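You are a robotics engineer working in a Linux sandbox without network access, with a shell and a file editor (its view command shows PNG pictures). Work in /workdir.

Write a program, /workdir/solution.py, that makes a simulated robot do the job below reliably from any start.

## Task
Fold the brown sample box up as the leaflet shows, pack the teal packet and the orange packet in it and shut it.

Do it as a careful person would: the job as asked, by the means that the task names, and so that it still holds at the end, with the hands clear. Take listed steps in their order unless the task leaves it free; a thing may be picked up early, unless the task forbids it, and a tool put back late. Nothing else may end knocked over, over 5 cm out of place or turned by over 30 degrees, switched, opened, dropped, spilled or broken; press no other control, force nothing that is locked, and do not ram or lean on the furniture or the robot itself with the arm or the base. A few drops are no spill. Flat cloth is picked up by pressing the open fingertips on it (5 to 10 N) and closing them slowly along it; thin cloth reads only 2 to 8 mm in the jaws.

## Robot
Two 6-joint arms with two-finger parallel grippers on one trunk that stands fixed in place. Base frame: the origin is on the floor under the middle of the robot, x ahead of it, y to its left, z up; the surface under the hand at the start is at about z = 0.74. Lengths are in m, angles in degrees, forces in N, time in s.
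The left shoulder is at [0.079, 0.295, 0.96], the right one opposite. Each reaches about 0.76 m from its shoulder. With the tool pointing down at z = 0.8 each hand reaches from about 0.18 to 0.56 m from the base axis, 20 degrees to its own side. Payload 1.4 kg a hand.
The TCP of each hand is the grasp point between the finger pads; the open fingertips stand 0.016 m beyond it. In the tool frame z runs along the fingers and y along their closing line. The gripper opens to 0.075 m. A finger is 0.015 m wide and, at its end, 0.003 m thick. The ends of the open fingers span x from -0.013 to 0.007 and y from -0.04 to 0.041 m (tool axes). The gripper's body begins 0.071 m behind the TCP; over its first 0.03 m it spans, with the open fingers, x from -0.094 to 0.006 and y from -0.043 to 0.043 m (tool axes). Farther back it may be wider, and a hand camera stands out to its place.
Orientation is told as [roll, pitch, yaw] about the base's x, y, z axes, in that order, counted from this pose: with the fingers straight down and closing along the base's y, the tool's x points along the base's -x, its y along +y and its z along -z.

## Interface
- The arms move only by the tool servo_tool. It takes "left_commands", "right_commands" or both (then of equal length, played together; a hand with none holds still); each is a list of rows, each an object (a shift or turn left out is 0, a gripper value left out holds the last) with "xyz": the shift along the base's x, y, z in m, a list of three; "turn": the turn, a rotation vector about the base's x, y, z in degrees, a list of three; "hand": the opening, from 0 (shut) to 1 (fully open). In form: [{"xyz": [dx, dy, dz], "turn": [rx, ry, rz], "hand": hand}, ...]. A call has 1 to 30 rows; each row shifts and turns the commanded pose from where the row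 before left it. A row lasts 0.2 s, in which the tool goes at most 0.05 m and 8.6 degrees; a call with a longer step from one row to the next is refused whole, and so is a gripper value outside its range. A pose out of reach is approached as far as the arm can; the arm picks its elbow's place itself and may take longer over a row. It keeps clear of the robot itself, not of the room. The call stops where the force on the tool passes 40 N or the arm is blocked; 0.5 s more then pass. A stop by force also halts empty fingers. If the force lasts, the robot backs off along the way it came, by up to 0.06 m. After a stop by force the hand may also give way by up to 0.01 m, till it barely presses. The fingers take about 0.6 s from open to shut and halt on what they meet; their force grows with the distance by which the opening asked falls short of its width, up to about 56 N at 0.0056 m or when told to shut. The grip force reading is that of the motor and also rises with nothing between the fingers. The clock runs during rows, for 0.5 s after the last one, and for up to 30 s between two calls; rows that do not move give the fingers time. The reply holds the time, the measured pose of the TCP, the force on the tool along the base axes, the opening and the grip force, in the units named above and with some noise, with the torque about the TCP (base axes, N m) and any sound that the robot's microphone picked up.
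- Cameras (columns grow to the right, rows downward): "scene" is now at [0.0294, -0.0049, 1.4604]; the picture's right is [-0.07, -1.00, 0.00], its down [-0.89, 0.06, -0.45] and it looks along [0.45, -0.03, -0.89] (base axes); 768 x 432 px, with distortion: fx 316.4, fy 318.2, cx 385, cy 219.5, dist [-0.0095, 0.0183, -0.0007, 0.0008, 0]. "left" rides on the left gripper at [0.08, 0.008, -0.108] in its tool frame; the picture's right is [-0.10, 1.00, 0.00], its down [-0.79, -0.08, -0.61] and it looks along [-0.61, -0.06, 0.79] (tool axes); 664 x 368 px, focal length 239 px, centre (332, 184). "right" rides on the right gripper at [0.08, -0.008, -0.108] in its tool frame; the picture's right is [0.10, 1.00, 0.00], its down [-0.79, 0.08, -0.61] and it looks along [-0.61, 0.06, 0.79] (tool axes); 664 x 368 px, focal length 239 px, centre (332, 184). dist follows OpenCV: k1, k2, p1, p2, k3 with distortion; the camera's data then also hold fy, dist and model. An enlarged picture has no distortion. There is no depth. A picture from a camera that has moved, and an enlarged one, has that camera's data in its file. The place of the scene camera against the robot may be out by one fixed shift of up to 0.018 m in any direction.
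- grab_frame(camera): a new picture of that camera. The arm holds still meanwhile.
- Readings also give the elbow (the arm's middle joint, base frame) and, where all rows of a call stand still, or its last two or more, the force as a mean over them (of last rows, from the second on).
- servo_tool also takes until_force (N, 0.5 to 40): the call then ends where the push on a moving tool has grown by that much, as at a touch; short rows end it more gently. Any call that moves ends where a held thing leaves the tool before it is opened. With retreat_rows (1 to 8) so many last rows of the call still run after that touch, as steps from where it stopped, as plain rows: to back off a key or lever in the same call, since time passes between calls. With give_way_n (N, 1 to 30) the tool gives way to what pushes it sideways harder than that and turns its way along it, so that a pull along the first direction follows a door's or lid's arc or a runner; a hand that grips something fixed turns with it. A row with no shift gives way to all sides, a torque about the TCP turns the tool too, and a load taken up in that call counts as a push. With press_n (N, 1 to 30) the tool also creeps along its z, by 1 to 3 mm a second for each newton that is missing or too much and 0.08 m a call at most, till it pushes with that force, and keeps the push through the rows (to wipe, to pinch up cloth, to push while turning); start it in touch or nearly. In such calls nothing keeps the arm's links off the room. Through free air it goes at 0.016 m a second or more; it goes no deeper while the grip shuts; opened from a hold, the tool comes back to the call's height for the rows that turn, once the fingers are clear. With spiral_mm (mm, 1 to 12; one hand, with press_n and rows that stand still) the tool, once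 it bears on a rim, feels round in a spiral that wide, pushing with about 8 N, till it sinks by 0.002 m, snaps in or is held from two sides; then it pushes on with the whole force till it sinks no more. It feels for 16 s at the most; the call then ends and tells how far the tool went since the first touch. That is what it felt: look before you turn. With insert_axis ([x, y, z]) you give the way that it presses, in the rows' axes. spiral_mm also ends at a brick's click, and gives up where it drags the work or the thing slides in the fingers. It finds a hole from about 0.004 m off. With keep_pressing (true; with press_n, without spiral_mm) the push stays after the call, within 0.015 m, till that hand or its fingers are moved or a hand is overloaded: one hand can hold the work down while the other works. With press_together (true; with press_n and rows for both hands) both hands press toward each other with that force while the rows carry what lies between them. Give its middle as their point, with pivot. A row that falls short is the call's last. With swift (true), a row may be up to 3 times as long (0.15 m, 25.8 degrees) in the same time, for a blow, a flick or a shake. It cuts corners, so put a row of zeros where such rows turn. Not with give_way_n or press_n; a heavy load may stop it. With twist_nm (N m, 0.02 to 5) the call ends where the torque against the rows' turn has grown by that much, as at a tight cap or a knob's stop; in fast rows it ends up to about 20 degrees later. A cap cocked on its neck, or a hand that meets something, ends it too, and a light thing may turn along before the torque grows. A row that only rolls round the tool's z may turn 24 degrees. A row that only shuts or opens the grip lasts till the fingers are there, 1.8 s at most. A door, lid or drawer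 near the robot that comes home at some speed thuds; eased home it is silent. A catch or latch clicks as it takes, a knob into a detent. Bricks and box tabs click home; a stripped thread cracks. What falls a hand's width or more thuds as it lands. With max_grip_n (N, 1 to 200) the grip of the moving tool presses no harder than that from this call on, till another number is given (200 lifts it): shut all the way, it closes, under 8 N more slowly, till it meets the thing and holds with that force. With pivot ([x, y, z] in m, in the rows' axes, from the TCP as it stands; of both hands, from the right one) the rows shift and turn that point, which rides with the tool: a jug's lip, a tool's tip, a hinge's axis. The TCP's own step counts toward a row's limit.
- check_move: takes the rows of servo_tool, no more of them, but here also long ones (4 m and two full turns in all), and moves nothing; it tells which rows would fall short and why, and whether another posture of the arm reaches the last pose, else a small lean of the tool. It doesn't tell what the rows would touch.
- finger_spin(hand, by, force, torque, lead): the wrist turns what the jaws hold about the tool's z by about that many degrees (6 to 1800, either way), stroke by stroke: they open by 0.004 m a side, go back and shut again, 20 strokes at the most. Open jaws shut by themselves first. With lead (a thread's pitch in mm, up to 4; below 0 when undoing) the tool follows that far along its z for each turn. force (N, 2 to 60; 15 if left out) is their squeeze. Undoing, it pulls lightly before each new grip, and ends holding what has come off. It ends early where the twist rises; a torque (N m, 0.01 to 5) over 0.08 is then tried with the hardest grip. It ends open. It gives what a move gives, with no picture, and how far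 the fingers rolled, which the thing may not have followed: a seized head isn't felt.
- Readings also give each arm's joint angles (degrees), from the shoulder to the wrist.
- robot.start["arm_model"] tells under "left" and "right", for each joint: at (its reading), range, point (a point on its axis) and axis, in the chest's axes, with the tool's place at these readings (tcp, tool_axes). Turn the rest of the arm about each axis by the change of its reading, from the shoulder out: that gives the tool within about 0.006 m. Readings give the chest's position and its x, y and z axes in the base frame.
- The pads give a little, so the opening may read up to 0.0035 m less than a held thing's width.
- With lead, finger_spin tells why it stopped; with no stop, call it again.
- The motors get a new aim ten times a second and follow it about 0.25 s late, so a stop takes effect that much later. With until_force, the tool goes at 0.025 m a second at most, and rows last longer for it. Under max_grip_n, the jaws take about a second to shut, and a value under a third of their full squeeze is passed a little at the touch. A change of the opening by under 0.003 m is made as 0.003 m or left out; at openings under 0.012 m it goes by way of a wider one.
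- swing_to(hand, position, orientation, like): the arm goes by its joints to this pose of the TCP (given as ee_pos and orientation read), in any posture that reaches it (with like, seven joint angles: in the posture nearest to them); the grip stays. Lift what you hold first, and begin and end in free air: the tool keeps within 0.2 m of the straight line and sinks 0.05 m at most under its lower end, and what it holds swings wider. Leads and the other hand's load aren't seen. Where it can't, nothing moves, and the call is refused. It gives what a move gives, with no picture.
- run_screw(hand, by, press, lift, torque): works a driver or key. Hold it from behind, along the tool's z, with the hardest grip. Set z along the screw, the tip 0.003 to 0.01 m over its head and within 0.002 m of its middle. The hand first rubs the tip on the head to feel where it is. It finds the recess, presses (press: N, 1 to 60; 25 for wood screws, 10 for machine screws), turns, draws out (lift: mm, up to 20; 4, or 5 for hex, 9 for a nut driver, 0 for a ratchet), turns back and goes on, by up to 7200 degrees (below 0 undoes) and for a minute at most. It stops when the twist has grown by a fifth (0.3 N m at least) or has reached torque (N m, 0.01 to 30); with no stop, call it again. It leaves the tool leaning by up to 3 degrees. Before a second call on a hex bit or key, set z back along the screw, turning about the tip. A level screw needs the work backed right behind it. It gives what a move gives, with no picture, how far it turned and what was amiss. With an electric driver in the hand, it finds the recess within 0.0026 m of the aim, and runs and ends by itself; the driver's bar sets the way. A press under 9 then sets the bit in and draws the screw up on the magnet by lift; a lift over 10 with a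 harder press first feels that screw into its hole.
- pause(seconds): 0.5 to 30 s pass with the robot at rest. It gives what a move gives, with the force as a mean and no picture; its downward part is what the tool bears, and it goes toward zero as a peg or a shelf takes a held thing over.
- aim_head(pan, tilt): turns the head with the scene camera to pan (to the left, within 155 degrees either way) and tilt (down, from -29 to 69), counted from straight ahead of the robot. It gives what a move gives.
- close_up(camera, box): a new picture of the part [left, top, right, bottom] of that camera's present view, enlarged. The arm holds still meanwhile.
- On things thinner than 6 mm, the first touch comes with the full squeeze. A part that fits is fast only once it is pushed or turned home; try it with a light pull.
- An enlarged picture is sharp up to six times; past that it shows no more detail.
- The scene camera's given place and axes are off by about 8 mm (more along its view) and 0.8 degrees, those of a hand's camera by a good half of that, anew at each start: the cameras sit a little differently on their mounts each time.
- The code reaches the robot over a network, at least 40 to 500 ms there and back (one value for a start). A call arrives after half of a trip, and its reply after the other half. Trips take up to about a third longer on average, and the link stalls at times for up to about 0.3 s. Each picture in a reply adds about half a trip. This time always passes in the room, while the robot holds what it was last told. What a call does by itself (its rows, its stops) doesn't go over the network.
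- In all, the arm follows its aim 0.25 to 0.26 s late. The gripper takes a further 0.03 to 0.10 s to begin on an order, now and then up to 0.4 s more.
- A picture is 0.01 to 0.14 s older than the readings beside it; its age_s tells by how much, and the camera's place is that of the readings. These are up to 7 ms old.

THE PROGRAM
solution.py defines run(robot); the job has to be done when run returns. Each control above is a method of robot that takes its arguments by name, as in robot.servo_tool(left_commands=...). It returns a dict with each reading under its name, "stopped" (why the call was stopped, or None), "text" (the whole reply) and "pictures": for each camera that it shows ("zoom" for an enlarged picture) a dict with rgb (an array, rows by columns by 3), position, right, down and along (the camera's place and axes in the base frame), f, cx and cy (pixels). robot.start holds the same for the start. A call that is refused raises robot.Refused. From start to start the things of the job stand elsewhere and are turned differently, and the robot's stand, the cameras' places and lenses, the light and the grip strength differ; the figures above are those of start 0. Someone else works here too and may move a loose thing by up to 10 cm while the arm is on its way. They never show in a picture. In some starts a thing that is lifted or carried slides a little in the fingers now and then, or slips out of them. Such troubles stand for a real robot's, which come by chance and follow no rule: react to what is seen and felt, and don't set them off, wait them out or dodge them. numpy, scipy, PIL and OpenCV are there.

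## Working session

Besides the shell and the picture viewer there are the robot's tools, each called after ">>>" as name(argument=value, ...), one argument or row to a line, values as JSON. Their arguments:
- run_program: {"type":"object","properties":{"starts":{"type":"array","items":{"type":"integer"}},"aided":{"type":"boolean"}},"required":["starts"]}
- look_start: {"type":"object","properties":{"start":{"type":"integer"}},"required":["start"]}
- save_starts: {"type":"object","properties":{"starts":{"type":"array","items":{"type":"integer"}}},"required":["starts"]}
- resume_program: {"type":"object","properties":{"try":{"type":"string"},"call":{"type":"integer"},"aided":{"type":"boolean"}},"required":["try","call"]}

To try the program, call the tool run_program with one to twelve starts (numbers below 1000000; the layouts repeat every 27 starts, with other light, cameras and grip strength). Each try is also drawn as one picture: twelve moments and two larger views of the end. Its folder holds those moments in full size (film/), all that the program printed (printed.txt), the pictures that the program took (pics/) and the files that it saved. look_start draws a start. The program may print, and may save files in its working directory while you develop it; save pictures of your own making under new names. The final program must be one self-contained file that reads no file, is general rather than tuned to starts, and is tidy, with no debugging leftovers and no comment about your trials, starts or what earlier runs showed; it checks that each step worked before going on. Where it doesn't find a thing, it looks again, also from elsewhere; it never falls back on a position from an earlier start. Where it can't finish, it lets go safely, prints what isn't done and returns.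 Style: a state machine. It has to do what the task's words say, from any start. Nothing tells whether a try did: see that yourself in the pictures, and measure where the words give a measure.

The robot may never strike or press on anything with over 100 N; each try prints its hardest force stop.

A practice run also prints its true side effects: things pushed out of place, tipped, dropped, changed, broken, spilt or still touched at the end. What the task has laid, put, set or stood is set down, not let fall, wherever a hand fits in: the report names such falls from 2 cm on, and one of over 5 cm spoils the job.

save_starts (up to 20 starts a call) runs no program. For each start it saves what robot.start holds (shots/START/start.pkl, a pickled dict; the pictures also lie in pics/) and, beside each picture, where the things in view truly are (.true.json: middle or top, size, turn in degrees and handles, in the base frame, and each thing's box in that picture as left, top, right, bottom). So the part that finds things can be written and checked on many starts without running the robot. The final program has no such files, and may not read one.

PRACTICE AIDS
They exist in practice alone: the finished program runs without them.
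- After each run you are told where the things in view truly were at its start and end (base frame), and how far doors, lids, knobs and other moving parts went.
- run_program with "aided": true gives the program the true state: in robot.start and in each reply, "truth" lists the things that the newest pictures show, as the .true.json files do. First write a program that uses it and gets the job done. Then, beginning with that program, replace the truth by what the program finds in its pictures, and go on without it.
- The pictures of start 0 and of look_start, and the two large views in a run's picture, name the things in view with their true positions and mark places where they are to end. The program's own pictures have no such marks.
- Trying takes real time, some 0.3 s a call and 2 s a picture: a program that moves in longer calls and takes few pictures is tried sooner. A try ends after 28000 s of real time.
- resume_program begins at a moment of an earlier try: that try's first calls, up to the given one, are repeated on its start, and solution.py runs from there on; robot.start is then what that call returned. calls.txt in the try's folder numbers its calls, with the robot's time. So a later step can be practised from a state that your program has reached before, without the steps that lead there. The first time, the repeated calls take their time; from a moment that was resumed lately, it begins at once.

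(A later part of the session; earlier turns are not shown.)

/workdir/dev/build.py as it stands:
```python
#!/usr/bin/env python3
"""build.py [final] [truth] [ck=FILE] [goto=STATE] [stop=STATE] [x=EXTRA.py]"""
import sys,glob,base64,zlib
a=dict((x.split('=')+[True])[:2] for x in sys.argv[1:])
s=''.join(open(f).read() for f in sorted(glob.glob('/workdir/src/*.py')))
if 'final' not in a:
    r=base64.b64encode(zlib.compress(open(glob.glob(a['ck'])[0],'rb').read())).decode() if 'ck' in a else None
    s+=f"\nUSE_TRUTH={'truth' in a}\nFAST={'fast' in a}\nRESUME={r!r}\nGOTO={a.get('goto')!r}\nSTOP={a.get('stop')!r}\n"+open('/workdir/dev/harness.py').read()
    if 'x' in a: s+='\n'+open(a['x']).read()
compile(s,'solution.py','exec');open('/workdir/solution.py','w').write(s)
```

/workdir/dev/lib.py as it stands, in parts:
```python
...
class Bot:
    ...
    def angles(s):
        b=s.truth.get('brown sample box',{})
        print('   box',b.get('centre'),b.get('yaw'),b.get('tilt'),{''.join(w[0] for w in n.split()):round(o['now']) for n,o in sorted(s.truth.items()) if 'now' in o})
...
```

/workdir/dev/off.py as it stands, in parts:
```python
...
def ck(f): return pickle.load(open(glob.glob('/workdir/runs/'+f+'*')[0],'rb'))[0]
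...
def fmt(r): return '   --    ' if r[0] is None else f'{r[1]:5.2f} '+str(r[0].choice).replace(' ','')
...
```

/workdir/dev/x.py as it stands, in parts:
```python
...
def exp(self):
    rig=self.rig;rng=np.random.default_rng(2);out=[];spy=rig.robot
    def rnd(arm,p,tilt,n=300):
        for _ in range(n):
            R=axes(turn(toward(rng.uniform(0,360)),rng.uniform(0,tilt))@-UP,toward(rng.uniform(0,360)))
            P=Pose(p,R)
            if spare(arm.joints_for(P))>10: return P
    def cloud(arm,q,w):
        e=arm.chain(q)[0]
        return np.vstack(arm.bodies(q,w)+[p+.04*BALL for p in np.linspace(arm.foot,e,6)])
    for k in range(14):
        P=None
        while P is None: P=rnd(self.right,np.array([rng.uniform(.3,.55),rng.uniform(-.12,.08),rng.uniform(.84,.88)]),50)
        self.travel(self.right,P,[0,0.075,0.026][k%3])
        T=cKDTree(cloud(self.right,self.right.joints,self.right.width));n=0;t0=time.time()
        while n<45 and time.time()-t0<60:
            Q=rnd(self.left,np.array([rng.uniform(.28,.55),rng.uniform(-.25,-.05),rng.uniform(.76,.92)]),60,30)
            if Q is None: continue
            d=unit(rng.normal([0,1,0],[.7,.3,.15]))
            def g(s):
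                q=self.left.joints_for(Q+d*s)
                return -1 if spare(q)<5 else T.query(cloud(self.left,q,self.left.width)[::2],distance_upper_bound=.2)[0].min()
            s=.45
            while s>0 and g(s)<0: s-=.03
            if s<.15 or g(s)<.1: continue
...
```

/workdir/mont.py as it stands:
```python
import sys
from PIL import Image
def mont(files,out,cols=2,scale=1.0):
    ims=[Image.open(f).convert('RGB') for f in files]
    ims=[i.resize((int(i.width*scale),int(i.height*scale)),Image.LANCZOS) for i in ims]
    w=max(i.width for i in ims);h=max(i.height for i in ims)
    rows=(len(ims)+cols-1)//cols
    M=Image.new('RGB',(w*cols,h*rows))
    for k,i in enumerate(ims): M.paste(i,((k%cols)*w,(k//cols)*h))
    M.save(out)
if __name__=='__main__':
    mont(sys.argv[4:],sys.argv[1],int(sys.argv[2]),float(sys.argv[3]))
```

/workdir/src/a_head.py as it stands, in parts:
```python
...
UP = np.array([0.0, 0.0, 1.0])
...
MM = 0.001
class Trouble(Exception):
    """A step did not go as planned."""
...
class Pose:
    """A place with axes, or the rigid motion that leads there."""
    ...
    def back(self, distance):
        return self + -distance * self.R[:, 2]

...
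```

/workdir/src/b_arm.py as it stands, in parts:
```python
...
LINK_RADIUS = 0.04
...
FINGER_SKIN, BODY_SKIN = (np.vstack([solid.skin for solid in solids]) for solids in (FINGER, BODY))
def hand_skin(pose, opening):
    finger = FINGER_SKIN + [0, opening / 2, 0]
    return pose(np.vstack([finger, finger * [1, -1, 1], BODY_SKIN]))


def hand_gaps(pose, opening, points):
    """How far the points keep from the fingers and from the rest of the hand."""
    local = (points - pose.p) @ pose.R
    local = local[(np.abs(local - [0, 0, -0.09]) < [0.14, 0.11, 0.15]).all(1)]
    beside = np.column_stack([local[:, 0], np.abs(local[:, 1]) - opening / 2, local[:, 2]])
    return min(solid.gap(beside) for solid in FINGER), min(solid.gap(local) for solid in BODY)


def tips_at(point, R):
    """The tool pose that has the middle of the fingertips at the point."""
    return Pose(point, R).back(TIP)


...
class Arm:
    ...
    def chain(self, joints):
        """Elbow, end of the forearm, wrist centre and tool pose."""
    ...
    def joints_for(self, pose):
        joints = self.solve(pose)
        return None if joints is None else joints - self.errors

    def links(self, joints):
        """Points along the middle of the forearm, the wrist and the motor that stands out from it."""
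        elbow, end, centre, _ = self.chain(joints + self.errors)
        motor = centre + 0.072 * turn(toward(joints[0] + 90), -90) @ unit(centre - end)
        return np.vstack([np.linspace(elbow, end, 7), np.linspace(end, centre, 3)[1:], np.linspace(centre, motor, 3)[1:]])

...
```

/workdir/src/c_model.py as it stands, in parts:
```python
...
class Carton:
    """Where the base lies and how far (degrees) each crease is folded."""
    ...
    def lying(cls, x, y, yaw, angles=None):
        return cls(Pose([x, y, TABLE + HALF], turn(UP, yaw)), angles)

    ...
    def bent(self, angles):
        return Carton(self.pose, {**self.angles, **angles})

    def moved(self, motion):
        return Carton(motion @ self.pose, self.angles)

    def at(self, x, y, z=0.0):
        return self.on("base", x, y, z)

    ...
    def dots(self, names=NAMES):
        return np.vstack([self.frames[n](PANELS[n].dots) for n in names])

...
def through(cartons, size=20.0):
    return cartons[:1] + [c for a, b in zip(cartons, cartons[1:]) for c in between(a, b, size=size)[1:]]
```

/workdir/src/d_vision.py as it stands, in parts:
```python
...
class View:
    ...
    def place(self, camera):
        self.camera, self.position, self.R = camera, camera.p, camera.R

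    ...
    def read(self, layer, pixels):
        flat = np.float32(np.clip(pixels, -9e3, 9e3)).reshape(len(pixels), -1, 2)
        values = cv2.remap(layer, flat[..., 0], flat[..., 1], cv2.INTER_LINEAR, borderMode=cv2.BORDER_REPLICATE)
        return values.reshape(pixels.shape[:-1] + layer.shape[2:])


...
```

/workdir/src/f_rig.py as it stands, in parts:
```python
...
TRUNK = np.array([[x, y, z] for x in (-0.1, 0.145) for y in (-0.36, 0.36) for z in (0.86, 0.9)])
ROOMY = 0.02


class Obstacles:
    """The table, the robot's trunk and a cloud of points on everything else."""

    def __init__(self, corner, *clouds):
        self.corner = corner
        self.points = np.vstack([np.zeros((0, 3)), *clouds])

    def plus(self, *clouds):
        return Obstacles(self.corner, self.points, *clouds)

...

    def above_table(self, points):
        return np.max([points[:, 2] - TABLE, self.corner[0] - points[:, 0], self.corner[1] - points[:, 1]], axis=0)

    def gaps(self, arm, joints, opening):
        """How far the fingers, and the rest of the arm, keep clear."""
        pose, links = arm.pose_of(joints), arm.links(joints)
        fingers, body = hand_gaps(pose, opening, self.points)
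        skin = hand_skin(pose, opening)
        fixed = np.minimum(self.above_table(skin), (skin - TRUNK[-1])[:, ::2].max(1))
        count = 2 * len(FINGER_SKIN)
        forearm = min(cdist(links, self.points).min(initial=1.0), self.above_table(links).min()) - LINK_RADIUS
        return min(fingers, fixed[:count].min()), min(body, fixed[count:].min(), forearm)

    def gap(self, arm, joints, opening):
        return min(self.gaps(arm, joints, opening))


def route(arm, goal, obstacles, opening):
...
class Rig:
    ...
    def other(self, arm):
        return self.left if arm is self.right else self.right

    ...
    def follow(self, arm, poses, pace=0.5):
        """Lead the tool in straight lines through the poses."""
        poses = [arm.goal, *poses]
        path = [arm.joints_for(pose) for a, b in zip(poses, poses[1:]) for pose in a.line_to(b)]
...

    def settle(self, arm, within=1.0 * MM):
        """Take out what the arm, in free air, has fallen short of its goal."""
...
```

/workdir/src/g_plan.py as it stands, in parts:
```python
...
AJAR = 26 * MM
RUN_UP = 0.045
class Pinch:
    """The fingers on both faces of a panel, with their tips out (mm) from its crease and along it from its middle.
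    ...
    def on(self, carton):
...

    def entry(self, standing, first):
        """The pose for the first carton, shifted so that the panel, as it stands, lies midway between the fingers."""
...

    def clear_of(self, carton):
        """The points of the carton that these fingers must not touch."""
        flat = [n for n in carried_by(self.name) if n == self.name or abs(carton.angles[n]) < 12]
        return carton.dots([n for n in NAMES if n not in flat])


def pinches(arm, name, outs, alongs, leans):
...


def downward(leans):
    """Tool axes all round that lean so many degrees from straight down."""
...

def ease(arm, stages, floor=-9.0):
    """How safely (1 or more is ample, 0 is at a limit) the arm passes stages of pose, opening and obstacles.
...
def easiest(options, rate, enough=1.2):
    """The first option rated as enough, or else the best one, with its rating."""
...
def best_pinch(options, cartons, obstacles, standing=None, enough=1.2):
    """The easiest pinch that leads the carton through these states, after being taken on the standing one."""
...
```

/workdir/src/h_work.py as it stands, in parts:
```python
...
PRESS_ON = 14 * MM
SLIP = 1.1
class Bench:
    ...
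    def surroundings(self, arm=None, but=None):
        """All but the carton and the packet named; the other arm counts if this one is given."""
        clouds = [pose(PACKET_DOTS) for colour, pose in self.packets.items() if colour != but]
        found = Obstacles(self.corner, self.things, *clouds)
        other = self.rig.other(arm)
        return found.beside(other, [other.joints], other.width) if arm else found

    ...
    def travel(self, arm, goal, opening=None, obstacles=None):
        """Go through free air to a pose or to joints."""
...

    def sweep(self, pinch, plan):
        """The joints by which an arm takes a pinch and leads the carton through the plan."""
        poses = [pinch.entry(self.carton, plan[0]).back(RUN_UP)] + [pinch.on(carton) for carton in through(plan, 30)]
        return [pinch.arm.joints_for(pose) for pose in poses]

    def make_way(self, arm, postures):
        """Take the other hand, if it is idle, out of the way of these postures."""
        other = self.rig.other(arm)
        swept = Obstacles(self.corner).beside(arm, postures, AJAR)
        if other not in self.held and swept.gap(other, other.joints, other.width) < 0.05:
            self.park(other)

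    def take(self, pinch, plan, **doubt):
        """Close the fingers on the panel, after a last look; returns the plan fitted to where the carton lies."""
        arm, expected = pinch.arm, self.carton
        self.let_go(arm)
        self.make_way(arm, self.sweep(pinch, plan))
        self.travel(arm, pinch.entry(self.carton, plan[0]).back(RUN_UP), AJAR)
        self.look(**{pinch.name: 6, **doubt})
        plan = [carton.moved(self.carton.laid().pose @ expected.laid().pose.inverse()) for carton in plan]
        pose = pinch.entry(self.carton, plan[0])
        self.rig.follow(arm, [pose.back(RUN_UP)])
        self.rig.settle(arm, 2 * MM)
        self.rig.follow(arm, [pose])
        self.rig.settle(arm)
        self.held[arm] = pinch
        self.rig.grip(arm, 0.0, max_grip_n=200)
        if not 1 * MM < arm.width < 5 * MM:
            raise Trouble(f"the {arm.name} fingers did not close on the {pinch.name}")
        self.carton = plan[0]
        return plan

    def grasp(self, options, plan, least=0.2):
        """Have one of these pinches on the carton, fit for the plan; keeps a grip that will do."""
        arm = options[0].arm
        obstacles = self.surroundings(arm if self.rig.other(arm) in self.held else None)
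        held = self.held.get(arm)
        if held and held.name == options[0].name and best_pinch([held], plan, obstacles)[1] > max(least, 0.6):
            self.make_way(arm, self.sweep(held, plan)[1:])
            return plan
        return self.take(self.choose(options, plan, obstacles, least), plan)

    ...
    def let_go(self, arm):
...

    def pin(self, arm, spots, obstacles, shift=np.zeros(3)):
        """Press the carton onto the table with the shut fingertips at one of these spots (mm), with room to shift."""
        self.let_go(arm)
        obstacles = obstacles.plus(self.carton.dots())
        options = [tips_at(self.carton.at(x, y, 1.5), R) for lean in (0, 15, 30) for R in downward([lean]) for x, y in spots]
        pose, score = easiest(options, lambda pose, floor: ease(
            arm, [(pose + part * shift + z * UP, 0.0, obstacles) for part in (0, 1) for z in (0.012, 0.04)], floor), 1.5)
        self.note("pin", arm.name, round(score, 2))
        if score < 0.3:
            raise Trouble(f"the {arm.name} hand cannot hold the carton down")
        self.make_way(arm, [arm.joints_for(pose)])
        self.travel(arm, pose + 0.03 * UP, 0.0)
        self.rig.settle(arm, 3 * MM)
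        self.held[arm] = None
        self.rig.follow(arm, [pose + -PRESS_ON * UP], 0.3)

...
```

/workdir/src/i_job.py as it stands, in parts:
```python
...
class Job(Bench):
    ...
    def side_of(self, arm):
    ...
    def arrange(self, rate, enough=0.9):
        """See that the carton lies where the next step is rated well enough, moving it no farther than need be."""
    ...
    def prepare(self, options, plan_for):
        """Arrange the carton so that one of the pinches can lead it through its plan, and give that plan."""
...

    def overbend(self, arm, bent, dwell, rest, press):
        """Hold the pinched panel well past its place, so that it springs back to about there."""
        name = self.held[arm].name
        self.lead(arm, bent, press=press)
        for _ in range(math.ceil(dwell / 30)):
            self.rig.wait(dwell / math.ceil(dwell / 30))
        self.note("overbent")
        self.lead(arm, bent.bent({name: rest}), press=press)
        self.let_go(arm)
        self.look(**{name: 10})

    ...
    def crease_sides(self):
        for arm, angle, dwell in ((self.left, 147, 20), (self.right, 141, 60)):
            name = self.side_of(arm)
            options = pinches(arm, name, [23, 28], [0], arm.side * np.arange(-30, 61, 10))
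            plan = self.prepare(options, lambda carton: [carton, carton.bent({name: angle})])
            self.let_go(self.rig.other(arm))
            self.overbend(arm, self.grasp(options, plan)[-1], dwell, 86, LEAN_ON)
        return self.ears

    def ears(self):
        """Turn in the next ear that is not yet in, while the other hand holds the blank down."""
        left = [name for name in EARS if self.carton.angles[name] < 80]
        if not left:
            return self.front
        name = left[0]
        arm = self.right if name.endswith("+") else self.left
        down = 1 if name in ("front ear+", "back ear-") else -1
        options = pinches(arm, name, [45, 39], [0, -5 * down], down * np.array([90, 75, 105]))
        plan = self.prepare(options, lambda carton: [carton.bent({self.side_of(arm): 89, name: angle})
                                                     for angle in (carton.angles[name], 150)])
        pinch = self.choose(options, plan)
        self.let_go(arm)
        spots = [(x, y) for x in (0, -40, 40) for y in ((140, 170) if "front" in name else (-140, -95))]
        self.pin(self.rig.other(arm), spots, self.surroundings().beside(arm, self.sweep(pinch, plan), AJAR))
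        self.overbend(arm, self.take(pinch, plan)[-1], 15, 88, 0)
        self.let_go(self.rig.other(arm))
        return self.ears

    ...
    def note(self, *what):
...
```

>>> resume_program(
  try="032_start0",
  call=164,
  aided=true,
)

```text
start 0: the program ran to its end; ended at 463 s after 26 calls; force stops 0; side effects: sample box lid is still touched; sample box left front ear is still touched; picture: runs/034_start0/film.png
truly, at the start (base frame, m): brown sample box middle [0.386, -0.034, 0.741], turned -114.0 degrees; teal packet middle [0.317, 0.179, 0.749], turned -1.0 degrees; brown sample box inside top [0.388, -0.035, 0.743], turned -114.0 degrees; orange packet middle [0.532, 0.175, 0.749], turned -48.0 degrees; brown sample box right side middle [0.348, -0.122, 0.741], turned to -0.0 degrees (shut 90.0, open 0.0); brown sample box right front ear middle [0.268, -0.086, 0.741], turned to -0.0 degrees (shut 90.0, open 0.0); spool of white cord middle [0.45, 0.31, 0.763], turned 180.0 degrees; brown sample box front wall middle [0.308, 0.0, 0.741], turned to -0.0 degrees (shut 90.0, open 0.0); brown sample box wall top middle [0.283, 0.011, 0.741], turned to -0.0 degrees (shut 90.0, open 0.0); brown sample box right back ear middle [0.426, -0.156, 0.741], turned to 0.0 degrees (shut 90.0, open 0.0); brown sample box inner wall middle [0.258, 0.022, 0.741], turned to 0.0 degrees (shut 90.0, open 0.0); brown sample box left front ear middle [0.345, 0.088, 0.741], turned to -0.0 degrees (shut 90.0, open 0.0); brown sample box back wall middle [0.465, -0.069, 0.741], turned to -0.0 degrees (shut 90.0, open 0.0); brown sample box left side middle [0.425, 0.053, 0.741], turned to -0.0 degrees (shut 90.0, open 0.0); brown sample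 box left back ear middle [0.503, 0.019, 0.741], turned to 0.0 degrees (shut 90.0, open 0.0); brown sample box right lid wing middle [0.507, -0.18, 0.741], turned to 0.0 degrees (shut 90.0, open 0.0)
truly, at the end (base frame, m): brown sample box middle [0.399, -0.048, 0.742], turned -68.0 degrees; teal packet middle [0.317, 0.179, 0.749], turned -1.0 degrees; brown sample box inside top [0.4, -0.048, 0.743], turned -68.0 degrees; orange packet middle [0.532, 0.175, 0.749], turned -48.0 degrees; brown sample box left front ear middle [0.32, -0.033, 0.766], turned to 72.9 degrees (shut 90.0, open 0.0); brown sample box right lid wing middle [0.587, -0.063, 0.742], turned to 1.4 degrees (shut 90.0, open 0.0); brown sample box lid middle [0.553, 0.014, 0.741], turned to 0.3 degrees (shut 90.0, open 0.0); brown sample box front wall middle [0.319, -0.08, 0.742], turned to 0.7 degrees (shut 90.0, open 0.0); brown sample box wall top middle [0.294, -0.091, 0.742], turned to 0.1 degrees (shut 90.0, open 0.0); brown sample box left side middle [0.372, 0.018, 0.766], turned to 89.6 degrees (shut 90.0, open 0.0); brown sample box lid flap middle [0.623, 0.042, 0.742], turned to 0.7 degrees (shut 90.0, open 0.0); brown sample box inner wall middle [0.269, -0.101, 0.742], turned to 0.0 degrees (shut 90.0, open 0.0); brown sample box right back ear middle [0.506, -0.086, 0.766], turned to -1.3 degrees (shut 90.0, open 0.0); brown sample box back wall middle [0.478, -0.016, 0.742], turned to -0.5 degrees (shut 90.0, open 0.0); brown sample box right front ear middle [0.346, -0.15, 0.765], turned to -1.3 degrees (shut 90.0, open 0.0); brown sample box right side middle [0.426, -0.117, 0.766], turned to 83.6 degrees (shut 90.0, open 0.0)
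truly, parts that move: brown sample box right side turns from 90 (shut) to 0 (open) degrees: -0 at the start, -0 to 140.5 on the way, 83.6 at the end; brown sample box right front ear turns from 90 (shut) to 0 (open) degrees: -0 at the start, -8.3 to -0 on the way, -1.3 at the end; brown sample box front wall turns from 90 (shut) to 0 (open) degrees: -0 at the start, -0 to 1.3 on the way, 0.7 at the end; brown sample box wall top turns from 90 (shut) to 0 (open) degrees: -0 at the start, -0 to 0.1 on the way, 0.1 at the end; brown sample box right back ear turns from 90 (shut) to 0 (open) degrees: 0 at the start, -8.6 to 1.3 on the way, -1.3 at the end; brown sample box inner wall turns from 90 (shut) to 0 (open) degrees: 0 at the start, 0 to 0 on the way, 0 at the end; brown sample box left front ear turns from 90 (shut) to 0 (open) degrees: -0 at the start, -22.8 to 72.9 on the way, 72.9 at the end; brown sample box back wall turns from 90 (shut) to 0 (open) degrees: -0 at the start, -2.3 to -0 on the way, -0.5 at the end
 [164 t=407] arrange (array([ 0.39, -0.05]), -70) 0.92 
 [164 t=407] pinch left side- 2.0 (23, 0, 0, -1) 
 [166] look d=0mm (0.394,-0.050,0.741) yaw -103.9 tilt 0.0 s+=84 fe+=-1 be+=-1 s-=87 fe-=-10 be-=-11 f=1 w+=1
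 [175 t=429] pinch left front ear- 1.16 (45, 0, -90, 1) 
 [177 t=432] pin right 0.68 
 [181] look d=9mm (0.397,-0.046,0.741) yaw -69.0 tilt 0.0 s+=84 fe+=-1 be+=-1 s-=87 fe-=-10 be-=-11 f=1 w+=1
   !! 190 servo_tool None ['left hand out of reach, approached as far as the arm can: row 25 (row 25: the arm would meet the other arm; short by 0.003 m and 3.0 degrees)']
Traceback (most recent call last):
  File "solution.py", line 1570, in run
    state=state()
  File "solution.py", line 1452, in ears
    self.overbend(arm, self.take(pinch, plan)[-1], 15, 88, 0)
    ~~~~~~~~~~~~~^^^^^^^^^^^^^^^^^^^^^^^^^^^^^^^^^^^^^^^^^^^^
  File "solution.py", line 1402, in overbend
    self.lead(arm, bent, press=press)
    ~~~~~~~~~^^^^^^^^^^^^^^^^^^^^^^^^
  File "solution.py", line 1235, in lead
    self.rig.follow(arm, [self.held[arm].on(carton) + -press * UP for carton in states], pace)
    ~~~~~~~~~~~~~~~^^^^^^^^^^^^^^^^^^^^^^^^^^^^^^^^^^^^^^^^^^^^^^^^^^^^^^^^^^^^^^^^^^^^^^^^^^^
  File "solution.py", line 905, in follow
    self.drive({arm: path}, pace)
    ~~~~~~~~~~^^^^^^^^^^^^^^^^^^^
  File "solution.py", line 897, in drive
    self.play(rows)
    ~~~~~~~~~^^^^^^
  File "solution.py", line 877, in play
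    raise Trouble(f"a move was cut short ({reply['stopped'] or 'out of reach'})")
sol.Trouble: a move was cut short (out of reach)
     l err [0. 0. 0.] [0. 0. 0.] w 0.0021 F [-5.1, 6.7, 1.5]
     r err [ 9.   6.4 18.8] [ 2.2 -1.7  0.3] w 0.0 F [0.0, -0.7, 3.6]
```

```bash
cd /workdir && python3 - <<'EOF'
s=open('src/f_rig.py').read()
a=s.index('    """The table, the robot\'s trunk and a cloud');b=s.index('    def above_table')
s=s[:a]+'''    """The table, the robot's trunk, a cloud of points on the things and one on the other arm."""

    def __init__(self, corner, points=NOTHING, rival=NOTHING):
        self.corner, self.points, self.rival = corner, points, rival

    def plus(self, *clouds):
        return Obstacles(self.corner, np.vstack([self.points, *clouds]), self.rival)

    def beside(self, arm, postures, opening):
        """With that arm in each of these postures."""
        bodies = [body for joints in postures for body in arm.bodies(joints, opening)]
        return Obstacles(self.corner, self.points, np.vstack([self.rival, *bodies]))

'''+s[b:]
a=s.index('        fingers, body = hand_gaps(pose, opening, self.points)');b=s.index('    def gap(self, arm')
s=s[:a]+'''        skin = hand_skin(pose, opening)
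        fixed = np.minimum(self.above_table(skin), (skin - TRUNK[-1])[:, ::2].max(1))
        count = 2 * len(FINGER_SKIN)
        found = [(fixed[:count].min(), min(fixed[count:].min(), self.above_table(links).min() - LINK_RADIUS))]
        for points, room in ((self.points, 0.0), (self.rival, ELBOW_ROOM)):
            fingers, body = hand_gaps(pose, opening, points)
            found.append((fingers - room, min(body, cdist(links, points).min(initial=1.0) - LINK_RADIUS) - room))
        return np.min(found, axis=0)

'''+s[b:]
s=s.replace('ROOMY = 0.02\n','ROOMY = 0.02\nELBOW_ROOM = 0.018\nNOTHING = np.zeros((0, 3))\n')
open('src/f_rig.py','w').write(s)
s=open('src/h_work.py').read().replace('Obstacles(self.corner, self.things, *clouds)','Obstacles(self.corner, self.things).plus(*clouds)');open('src/h_work.py','w').write(s)
EOF
cat > /tmp/t.py <<'EOF'
exec(open('/workdir/dev/off.py').read())
job=ck('032_start0/ck_0164');O=job.surroundings()
def earp(arm,name):
    d=1 if name in('front ear+','back ear-') else -1
    return pinches(arm,name,[45,39],[0,-5*d],[d*l for l in(90,75,105)])
for name,arm,yaw in(('front ear-',job.left,-70),('back ear-',job.left,-70),('front ear+',job.right,-105),('back ear+',job.right,-105)):
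    c=job.carton=Carton.lying(.39,-.05,yaw,{'side+':88,'side-':88});plan=[c,c.bent({name:150})]
    p,s=best_pinch(earp(arm,name),plan,O,c);print(name,fmt((p,s)))
    B=O.beside(arm,job.sweep(p,plan),AJAR);o=job.rig.other(arm);t0=time.time()
    for x,y in [(0,140),(0,170),(45,140),(45,190),(85,175),(45,85),(40,30),(40,-30),(45,-85),(45,-140),(0,-140)]:
        x*=-o.side;D=B.plus(c.dots());r=[]
        for lean in(0,15,30,45):
            P,s=easiest([tips_at(c.at(x,y,1.5),R) for R in downward([lean])],lambda pose,floor:ease(o,[(pose+z*UP,0.,D) for z in(.012,.04)],floor),2)
            r.append('%5.2f'%s)
        print('   pin',x,y,*r)
    for n in ('side','back ear','front ear'):
        n+='+' if o is job.right else '-'
        opts=earp(o,n) if 'ear' in n else pinches(o,n,[23],[0,-35,35],range(-45,46,15))
        print('   pinch',n,fmt(best_pinch(opts,[c,c],B,c,2)))
    print(time.time()-t0)
EOF
python3 /tmp/t.py
```

```text
front ear-  1.41 (45,5,-90,1)
   pin 0 140 -1.00 -1.00 -1.00 -1.00
   pin 0 170 -1.00 -1.00 -1.00 -1.00
   pin 45 140 -1.00 -0.68 -0.67 -0.13
   pin 45 190 -1.00 -1.00 -1.00 -0.02
   pin 85 175 -1.00  0.21  1.19  1.31
   pin 45 85 -1.00 -1.00 -1.00 -1.00
   pin 40 30 -1.00 -1.00 -1.00 -1.00
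   pin 40 -30 -1.00 -1.00 -1.00 -1.00
   pin 45 -85 -1.00 -1.00 -1.00 -1.00
   pin 45 -140 -1.00 -1.00 -1.00  0.53
   pin 0 -140 -1.00 -1.00 -1.00 -1.00
   pinch side+    --    
   pinch back ear+    --    
   pinch front ear+    --    
1.3313446044921875
back ear-  1.60 (45,-5,90,-1)
   pin 0 140 -1.00 -1.00 -1.00 -1.00
   pin 0 170 -1.00 -1.00 -1.00 -1.00
   pin 45 140 -1.00 -1.00 -1.00 -1.00
   pin 45 190 -1.00 -1.00 -1.00 -1.00
   pin 85 175 -1.00 -1.00 -1.00 -1.00
   pin 45 85 -1.00 -1.00 -1.00 -1.00
   pin 40 30 -1.00 -1.00 -1.00 -1.00
   pin 40 -30 -1.00 -1.00 -1.00 -0.82
   pin 45 -85 -1.00 -1.00  1.15  0.31
   pin 45 -140 -1.00  1.13  1.90  2.00
   pin 0 -140 -0.60 -0.16  1.26  1.26
   pinch side+    --    
   pinch back ear+    --    
   pinch front ear+    --    
1.2310435771942139
front ear+  1.15 (45,0,90,-1)
   pin 0 140 -1.00 -1.00 -1.00 -1.00
   pin 0 170 -1.00 -1.00 -1.00 -0.61
   pin -45 140 -1.00 -0.40 -0.54  1.41
   pin -45 190 -1.00 -1.00 -0.55 -0.74
   pin -85 175 -1.00  0.31  0.14  1.26
   pin -45 85 -1.00 -1.00 -1.00 -1.00
   pin -40 30 -1.00 -1.00 -1.00 -1.00
   pin -40 -30 -1.00 -1.00 -1.00 -1.00
   pin -45 -85 -1.00 -1.00 -1.00 -1.00
   pin -45 -140 -1.00 -1.00 -1.00 -0.62
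   pin 0 -140 -1.00 -1.00 -1.00 -1.00
   pinch side-    --    
   pinch back ear-    --    
   pinch front ear-    --    
1.0490880012512207
back ear+  1.60 (45,5,-90,1)
   pin 0 140 -1.00 -1.00 -1.00 -1.00
   pin 0 170 -1.00 -1.00 -1.00 -1.00
   pin -45 140 -1.00 -1.00 -1.00 -1.00
   pin -45 190 -1.00 -1.00 -1.00 -1.00
   pin -85 175 -1.00 -1.00 -1.00 -1.00
   pin -45 85 -1.00 -1.00 -1.00 -1.00
   pin -40 30 -1.00 -1.00 -1.00 -1.00
   pin -40 -30 -1.00 -1.00 -1.00 -1.00
   pin -45 -85 -1.00 -1.00  0.43  0.22
   pin -45 -140 -0.66  0.98  1.85  1.09
   pin 0 -140  0.67  0.48  0.97  0.95
   pinch side-    --    
   pinch back ear-    --    
   pinch front ear-    --    
1.007185459136963
```

```bash
cd /workdir && python3 - <<'EOF'
s=open('src/h_work.py').read()
a=s.index('    def pin(')
s=s[:a]+'''    def pin(self, arm, pose):
        """Press the carton onto the table with the shut fingertips."""
        self.let_go(arm)
        self.make_way(arm, [arm.joints_for(pose)])
        self.travel(arm, pose + 0.03 * UP, 0.0)
        self.rig.settle(arm, 3 * MM)
        self.held[arm] = None
        self.rig.follow(arm, [pose + -PRESS_ON * UP], 0.3)

    def slide(self, shift):
        """Push the flat blank along the table under the right hand's fingertips."""
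        pose, score = best_pin(self.right, self.carton, [(-20, 30), (-20, 0), (-20, -30)], self.surroundings(), shift)
        if score < 0.3:
            raise Trouble("the blank is out of reach")
        self.pin(self.right, pose)
        self.rig.follow(self.right, [self.right.goal + SLIP * shift], 0.3)
        self.carton = self.carton.moved(Pose(shift))
        self.let_go(self.right)
'''
a=s.index('    def sweep(');b=s.index('    def make_way(')
s=s[:a]+s[b:]
s=s.replace('self.sweep(pinch, plan)','pinch.sweep(self.carton, plan)').replace('self.sweep(held, plan)','held.sweep(self.carton, plan)')
open('src/h_work.py','w').write(s)
s=open('src/g_plan.py').read()
s=s.replace('''    def clear_of(''','''    def sweep(self, standing, plan):
        """The joints by which the arm takes this pinch and leads the carton through the plan."""
        poses = [self.entry(standing, plan[0]).back(RUN_UP)] + [self.on(carton) for carton in through(plan, 25)]
        return [joints for joints in map(self.arm.joints_for, poses) if joints is not None]

    def clear_of(''')
s+='''

def best_pin(arm, carton, spots, obstacles, shift=np.zeros(3), enough=1.3):
    """The easiest pose that presses on one of these spots (mm) where the table backs it, with room to shift."""
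    places = [carton.at(x, y, 1.5) for x, y in spots]
    places = [place for place in places if (place[:2] - obstacles.corner).min() > 0.012]
    obstacles = obstacles.plus(carton.dots())
    options = [tips_at(place, R) for lean in (0, 15, 30, 42, 54) for R in downward([lean]) for place in places]
    return easiest(options, lambda pose, floor: ease(
        arm, [(pose + part * shift + z * UP, 0.0, obstacles) for part, z in ((0, 0.012), (1, 0.03))], floor), enough)
'''
open('src/g_plan.py','w').write(s)
s=open('src/i_job.py').read()
a=s.index('        plan = self.prepare(options, lambda carton: [carton.bent({self.side_of(arm): 89');b=s.index('        self.let_go(self.rig.other(arm))\n        return self.ears')
s=s[:a]+'''        spots = [(85, 175), (45, 140)] if "front" in name else [(45, -140), (55, -85), (0, -140)]
        plan = self.team_up(options, [(arm.side * x, y) for x, y in spots], lambda carton: [
            carton.bent({self.side_of(arm): 89, name: angle}) for angle in (carton.angles[name], 150)])
        self.overbend(arm, plan[-1], 15, 88, 0)
'''+s[b:]
s=s.replace('''    def overbend(''','''    def team_up(self, options, spots, plan_for):
        """Have one hand hold the carton down at one of the spots and the other take a pinch; gives the plan."""
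        arm, helper = options[0].arm, self.rig.other(options[0].arm)

        def team(carton):
            pinch, score = best_pinch(options, plan_for(carton), self.surroundings(), carton, 0.9)
            if score < 0.4:
                return score, pinch, None
            obstacles = self.surroundings().beside(arm, pinch.sweep(carton, plan_for(carton)), AJAR)
            pose, room = best_pin(helper, carton, spots, obstacles)
            return min(score, room), pinch, pose

        self.arrange(lambda carton: team(carton)[0])
        self.let_go(arm)
        score, pinch, pose = team(self.carton)
        self.note("pinch", pinch and pinch.choice, round(score, 2))
        if pose is None or score < 0:
            raise Trouble(f"there is no room for both hands at the {options[0].name}")
        self.pin(helper, pose)
        return self.take(pinch, plan_for(self.carton))

    def overbend(''')
open('src/i_job.py','w').write(s)
EOF
python3 dev/build.py truth fast 'ck=runs/032_start0/ck_0164*'
```

```text
(no output)
```

>>> resume_program(
  try="032_start0",
  call=164,
  aided=true,
)

```text
start 0: the program ran to its end; ended at 462 s after 25 calls; force stops 0; side effects: sample box left front ear is still touched; picture: runs/035_start0/film.png
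truly, at the start (base frame, m): brown sample box middle [0.386, -0.034, 0.741], turned -114.0 degrees; teal packet middle [0.317, 0.179, 0.749], turned -1.0 degrees; brown sample box inside top [0.388, -0.035, 0.743], turned -114.0 degrees; orange packet middle [0.532, 0.175, 0.749], turned -48.0 degrees; brown sample box right side middle [0.348, -0.122, 0.741], turned to -0.0 degrees (shut 90.0, open 0.0); brown sample box right front ear middle [0.268, -0.086, 0.741], turned to -0.0 degrees (shut 90.0, open 0.0); spool of white cord middle [0.45, 0.31, 0.763], turned 180.0 degrees; brown sample box front wall middle [0.308, 0.0, 0.741], turned to -0.0 degrees (shut 90.0, open 0.0); brown sample box wall top middle [0.283, 0.011, 0.741], turned to -0.0 degrees (shut 90.0, open 0.0); brown sample box right back ear middle [0.426, -0.156, 0.741], turned to 0.0 degrees (shut 90.0, open 0.0); brown sample box inner wall middle [0.258, 0.022, 0.741], turned to 0.0 degrees (shut 90.0, open 0.0); brown sample box left front ear middle [0.345, 0.088, 0.741], turned to -0.0 degrees (shut 90.0, open 0.0); brown sample box back wall middle [0.465, -0.069, 0.741], turned to -0.0 degrees (shut 90.0, open 0.0); brown sample box left side middle [0.425, 0.053, 0.741], turned to -0.0 degrees (shut 90.0, open 0.0); brown sample box left back ear middle [0.503, 0.019, 0.741], turned to 0.0 degrees (shut 90.0, open 0.0); brown sample box right lid wing middle [0.507, -0.18, 0.741], turned to 0.0 degrees (shut 90.0, open 0.0)
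truly, at the end (base frame, m): brown sample box middle [0.411, -0.018, 0.742], turned -43.0 degrees; brown sample box inside top [0.412, -0.017, 0.743], turned -43.0 degrees; orange packet middle [0.514, 0.226, 0.749], turned -82.0 degrees; brown sample box left front ear middle [0.322, -0.041, 0.767], turned to 50.0 degrees (shut 90.0, open 0.0); brown sample box front wall middle [0.353, -0.081, 0.742], turned to 0.6 degrees (shut 90.0, open 0.0); brown sample box wall top middle [0.334, -0.101, 0.742], turned to 0.1 degrees (shut 90.0, open 0.0); brown sample box inner wall middle [0.315, -0.121, 0.743], turned to 0.0 degrees (shut 90.0, open 0.0); brown sample box left side middle [0.359, 0.031, 0.766], turned to 88.6 degrees (shut 90.0, open 0.0); brown sample box right back ear middle [0.524, -0.007, 0.766], turned to -1.3 degrees (shut 90.0, open 0.0); brown sample box right front ear middle [0.406, -0.134, 0.765], turned to -1.3 degrees (shut 90.0, open 0.0); brown sample box right lid wing middle [0.588, 0.047, 0.742], turned to 1.3 degrees (shut 90.0, open 0.0); brown sample box right side middle [0.465, -0.069, 0.766], turned to 83.4 degrees (shut 90.0, open 0.0); brown sample box back wall middle [0.47, 0.044, 0.742], turned to -0.2 degrees (shut 90.0, open 0.0); brown sample box lid middle [0.525, 0.103, 0.742], turned to -0.1 degrees (shut 90.0, open 0.0); brown sample box lid flap middle [0.577, 0.158, 0.742], turned to 0.7 degrees (shut 90.0, open 0.0); brown sample box left lid wing middle [0.465, 0.163, 0.742], turned to 0.1 degrees (shut 90.0, open 0.0)
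truly, parts that move: brown sample box right side turns from 90 (shut) to 0 (open) degrees: -0 at the start, -0 to 83.8 on the way, 83.4 at the end; brown sample box right front ear turns from 90 (shut) to 0 (open) degrees: -0 at the start, -1.3 to -0 on the way, -1.3 at the end; brown sample box front wall turns from 90 (shut) to 0 (open) degrees: -0 at the start, -0 to 0.8 on the way, 0.6 at the end; brown sample box wall top turns from 90 (shut) to 0 (open) degrees: -0 at the start, -0 to 0.1 on the way, 0.1 at the end; brown sample box right back ear turns from 90 (shut) to 0 (open) degrees: 0 at the start, -1.3 to 0 on the way, -1.3 at the end; brown sample box inner wall turns from 90 (shut) to 0 (open) degrees: 0 at the start, 0 to 0 on the way, 0 at the end; brown sample box left front ear turns from 90 (shut) to 0 (open) degrees: -0 at the start, -10.5 to 50 on the way, 50 at the end; brown sample box back wall turns from 90 (shut) to 0 (open) degrees: -0 at the start, -0.5 to -0 on the way, -0.2 at the end
 [164 t=407] arrange (array([ 0.39, -0.05]), -70) 0.92 
 [164 t=407] pinch left side- 2.0 (23, 0, 0, -1) 
 [166] look d=0mm (0.394,-0.050,0.741) yaw -103.9 tilt 0.0 s+=84 fe+=-1 be+=-1 s-=87 fe-=-10 be-=-11 f=1 w+=1
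 [180 t=436] pinch (45, 0, -90, 1) 1.16 
 [184] look d=4mm (0.393,-0.052,0.741) yaw -70.0 tilt 0.0 s+=84 fe+=-1 be+=-1 s-=87 fe-=-10 be-=-11 w+=1
   !! 189 servo_tool None ['left hand out of reach, approached as far as the arm can: row 26 (row 26: the arm would meet the other arm; short by 0.002 m and 4.0 degrees)']
Traceback (most recent call last):
  File "solution.py", line 1598, in run
    state=state()
  File "solution.py", line 1480, in ears
    self.overbend(arm, plan[-1], 15, 88, 0)
    ~~~~~~~~~~~~~^^^^^^^^^^^^^^^^^^^^^^^^^^
  File "solution.py", line 1433, in overbend
    self.lead(arm, bent, press=press)
    ~~~~~~~~~^^^^^^^^^^^^^^^^^^^^^^^^
  File "solution.py", line 1249, in lead
    self.rig.follow(arm, [self.held[arm].on(carton) + -press * UP for carton in states], pace)
    ~~~~~~~~~~~~~~~^^^^^^^^^^^^^^^^^^^^^^^^^^^^^^^^^^^^^^^^^^^^^^^^^^^^^^^^^^^^^^^^^^^^^^^^^^^
  File "solution.py", line 909, in follow
    self.drive({arm: path}, pace)
    ~~~~~~~~~~^^^^^^^^^^^^^^^^^^^
  File "solution.py", line 901, in drive
    self.play(rows)
    ~~~~~~~~~^^^^^^
  File "solution.py", line 881, in play
    raise Trouble(f"a move was cut short ({reply['stopped'] or 'out of reach'})")
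sol.Trouble: a move was cut short (out of reach)
     l err [0. 0. 0.] [0. 0. 0.] w 0.0021 F [-6.6, 8.9, 0.6]
     r err [ 8.8  1.6 23.8] [ 0.6 -1.  -0.4] w 0.0 F [-9.6, -2.9, 8.6]
```

```bash
cd /workdir && python3 mont.py pics/m.png 2 1.2 runs/035_start0/film/{08,09,10,11}*; ls runs/035_start0/film
```

```text
00_406s.png
01_406s.png
02_429s.png
03_429s.png
04_429s.png
05_429s.png
06_452s.png
07_452s.png
08_452s.png
09_452s.png
10_462s.png
11_462s.png
```

View /workdir/pics/m.png

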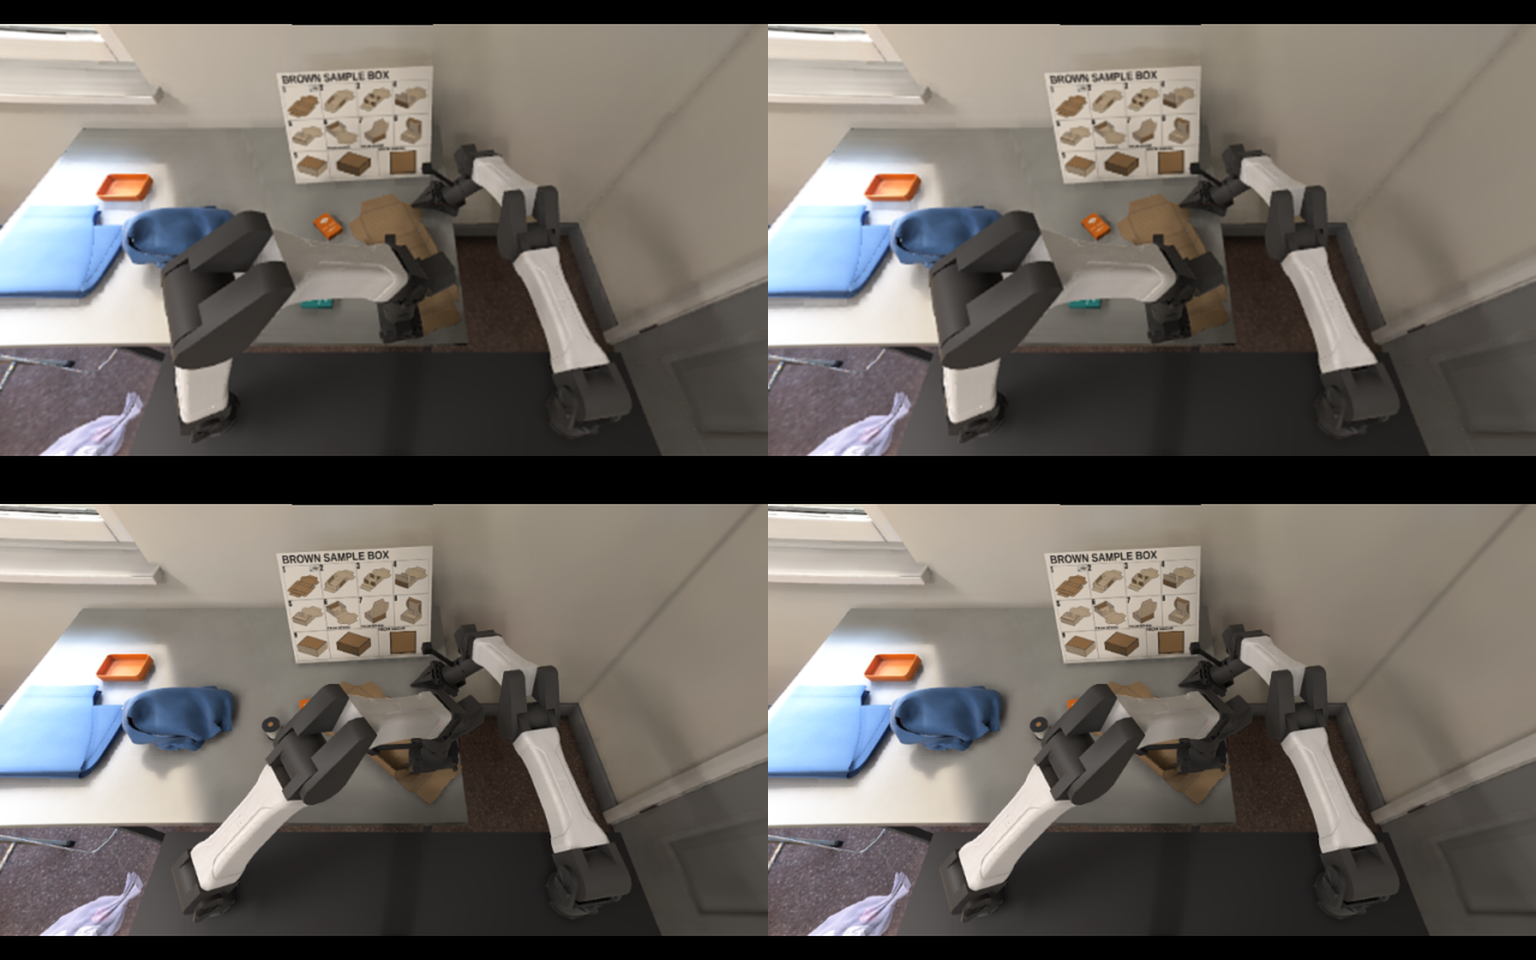

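```bash
cd /workdir && cat > /tmp/t.py <<'EOF'
exec(open('/workdir/dev/off.py').read())
job=ck('032_start0/ck_0164');O=job.surroundings();arm,o=job.left,job.right;name='front ear-'
c=job.carton=Carton.lying(.39,-.05,-70,{'side+':84,'side-':89,name:-10});plan=[c,c.bent({name:150})]
p=Pinch(arm,name,45,0,-90,1)
B=O.beside(arm,p.sweep(c,plan),AJAR)
P,s=best_pin(o,c,[(85,175),(45,140)],B);qr=o.joints_for(P+-.014*UP);print(s,P.p,P.R.T,qr,job.corner)
sk=hand_skin(P,0);print('lowest',sk[np.argsort(sk[:,2])[:3]])
print(arm.errors,o.errors)
for a in(50,65,75,85,100,125,150):
    q=arm.joints_for(p.on(c.bent({name:a})))
    e,end,cen,_=o.chain(qr);sh=o.foot
    l=arm.links(q-arm.errors)
    print(a,q.round(),'end',l[6],'motor',l[-1],'elbow',e,[np.round(cdist(l[[6,8,10]],X).min(1)*1e3) for X in(np.linspace(sh,e,30),np.linspace(e,end,30))])
EOF
python3 /tmp/t.py
```

```text
1.315784106343816 [ 0.584 -0.081  0.755] [[ 0.     0.743  0.669]
 [ 1.     0.     0.   ]
 [ 0.     0.669 -0.743]] [  8.973  82.254  41.766  46.348  41.333 105.57 ] (np.float64(0.20832276078547643), np.float64(-0.1808009147567801))
lowest [[ 0.584 -0.074  0.74 ]
 [ 0.581 -0.074  0.74 ]
 [ 0.584 -0.074  0.74 ]]
[ 0.519 -0.413  1.155 -0.126  0.375 -0.905] [-0.785  0.533 -1.166  2.957  0.143 -4.611]
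50 [-61.  48.  82.  48.  -1.  51.] end [ 0.276 -0.086  1.024] motor [ 0.312 -0.151  0.952] elbow [ 0.338 -0.256  0.996] [array([180., 180., 116.]), array([183., 184., 116.])]
65 [-59.  52.  76.  51.  -1.  38.] end [ 0.299 -0.091  1.025] motor [ 0.337 -0.155  0.953] elbow [ 0.338 -0.256  0.996] [array([172., 173., 110.]), array([172., 173., 106.])]
75 [-57.  53.  72.  53.  -1.  29.] end [ 0.314 -0.091  1.025] motor [ 0.354 -0.154  0.953] elbow [ 0.338 -0.256  0.996] [array([169., 171., 112.]), array([169., 170., 103.])]
85 [-55.  55.  69.  55.  -1.  21.] end [ 0.33  -0.089  1.025] motor [ 0.371 -0.15   0.953] elbow [ 0.338 -0.256  0.996] [array([170., 172., 119.]), array([170., 169., 102.])]
100 [-53.  56.  66.  56.  -1.   9.] end [ 0.351 -0.08   1.025] motor [ 0.396 -0.139  0.953] elbow [ 0.338 -0.256  0.996] [array([179., 181., 137.]), array([177., 173., 108.])]
125 [-48.  56.  67.  55.  -1. -11.] end [ 0.38  -0.054  1.024] motor [ 0.429 -0.109  0.952] elbow [ 0.338 -0.256  0.996] [array([208., 210., 178.]), array([200., 192., 131.])]
150 [-44.  53.  74.  52.  -1. -32.] end [ 0.395 -0.019  1.024] motor [ 0.448 -0.07   0.952] elbow [ 0.338 -0.256  0.996] [array([246., 247., 221.]), array([233., 224., 167.])]
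```

```bash
cd /workdir && python3 - <<'EOF'
s=open('dev/x.py').read()
s=s.replace("default_rng(2)","default_rng(3)").replace("range(14)","range(10)").replace("rng.uniform(.3,.55),rng.uniform(-.12,.08),rng.uniform(.84,.88)]),50","rng.uniform(.5,.62),rng.uniform(-.15,.03),rng.uniform(.80,.85)]),50")
s=s.replace("rng.uniform(.28,.55),rng.uniform(-.25,-.05),rng.uniform(.76,.92)]),60,30","rng.uniform(.22,.38),rng.uniform(-.2,-.05),rng.uniform(.76,.92)]),30,30").replace("n<45","n<35").replace("<60:","<25:")
open('dev/x.py','w').write(s)
EOF
python3 dev/build.py truth 'ck=runs/024_start0/ck_0048*' goto=exp x=dev/x.py
```

```text
(no output)
```

>>> resume_program(
  try="024_start0",
  call=48,
)

```text
start 0: the program ran to its end; ended at 293 s after 362 calls; force stops 0; side effects: none; picture: runs/036_start0/film.png
truly, at the start (base frame, m): brown sample box middle [0.386, -0.034, 0.741], turned -114.0 degrees; teal packet middle [0.317, 0.179, 0.749], turned -1.0 degrees; brown sample box inside top [0.388, -0.035, 0.743], turned -114.0 degrees; orange packet middle [0.532, 0.175, 0.749], turned -48.0 degrees; brown sample box right side middle [0.348, -0.122, 0.741], turned to -0.0 degrees (shut 90.0, open 0.0); brown sample box right front ear middle [0.268, -0.086, 0.741], turned to -0.0 degrees (shut 90.0, open 0.0); spool of white cord middle [0.45, 0.31, 0.763], turned 180.0 degrees; brown sample box front wall middle [0.308, 0.0, 0.741], turned to -0.0 degrees (shut 90.0, open 0.0); brown sample box wall top middle [0.283, 0.011, 0.741], turned to -0.0 degrees (shut 90.0, open 0.0); brown sample box right back ear middle [0.426, -0.156, 0.741], turned to 0.0 degrees (shut 90.0, open 0.0); brown sample box inner wall middle [0.258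, 0.022, 0.741], turned to 0.0 degrees (shut 90.0, open 0.0); brown sample box left front ear middle [0.345, 0.088, 0.741], turned to -0.0 degrees (shut 90.0, open 0.0); brown sample box back wall middle [0.465, -0.069, 0.741], turned to -0.0 degrees (shut 90.0, open 0.0); brown sample box left side middle [0.425, 0.053, 0.741], turned to -0.0 degrees (shut 90.0, open 0.0); brown sample box left back ear middle [0.503, 0.019, 0.741], turned to 0.0 degrees (shut 90.0, open 0.0); brown sample box right lid wing middle [0.507, -0.18, 0.741], turned to 0.0 degrees (shut 90.0, open 0.0)
truly, at the end (base frame, m): brown sample box middle [0.386, -0.034, 0.741], turned -114.0 degrees; teal packet middle [0.317, 0.179, 0.749], turned -1.0 degrees; brown sample box inside top [0.388, -0.035, 0.743], turned -114.0 degrees; orange packet middle [0.532, 0.175, 0.749], turned -48.0 degrees; brown sample box left lid wing middle [0.575, -0.025, 0.741], turned to 0.0 degrees (shut 90.0, open 0.0); brown sample box lid flap middle [0.608, -0.132, 0.741], turned to 0.0 degrees (shut 90.0, open 0.0); brown sample box lid middle [0.539, -0.101, 0.741], turned to -0.0 degrees (shut 90.0, open 0.0); brown sample box left back ear middle [0.503, 0.019, 0.741], turned to 0.0 degrees (shut 90.0, open 0.0); brown sample box back wall middle [0.465, -0.069, 0.741], turned to -0.0 degrees (shut 90.0, open 0.0); brown sample box right lid wing middle [0.507, -0.18, 0.741], turned to 0.0 degrees (shut 90.0, open 0.0); brown sample box right back ear middle [0.426, -0.156, 0.741], turned to 0.0 degrees (shut 90.0, open 0.0); brown sample box left side middle [0.425, 0.053, 0.741], turned to -0.0 degrees (shut 90.0, open 0.0); leaflet middle [0.807, 0.088, 0.873], turned -86.0 degrees; brown sample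 box right side middle [0.348, -0.122, 0.741], turned to -0.0 degrees (shut 90.0, open 0.0); brown sample box left front ear middle [0.345, 0.088, 0.741], turned to -0.0 degrees (shut 90.0, open 0.0); brown sample box front wall middle [0.308, 0.0, 0.741], turned to -0.0 degrees (shut 90.0, open 0.0)
truly, parts that move: brown sample box right side turns from 90 (shut) to 0 (open) degrees: -0 at the start, -0 to -0 on the way, -0 at the end; brown sample box right front ear turns from 90 (shut) to 0 (open) degrees: -0 at the start, -0 to -0 on the way, -0 at the end; brown sample box front wall turns from 90 (shut) to 0 (open) degrees: -0 at the start, -0 to -0 on the way, -0 at the end; brown sample box wall top turns from 90 (shut) to 0 (open) degrees: -0 at the start, -0 to -0 on the way, -0 at the end; brown sample box right back ear turns from 90 (shut) to 0 (open) degrees: 0 at the start, 0 to 0 on the way, 0 at the end; brown sample box inner wall turns from 90 (shut) to 0 (open) degrees: 0 at the start, 0 to 0 on the way, 0 at the end; brown sample box left front ear turns from 90 (shut) to 0 (open) degrees: -0 at the start, -0 to -0 on the way, -0 at the end; brown sample box back wall turns from 90 (shut) to 0 (open) degrees: -0 at the start, -0 to -0 on the way, -0 at the end
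350
=== 60 t=281 end
```

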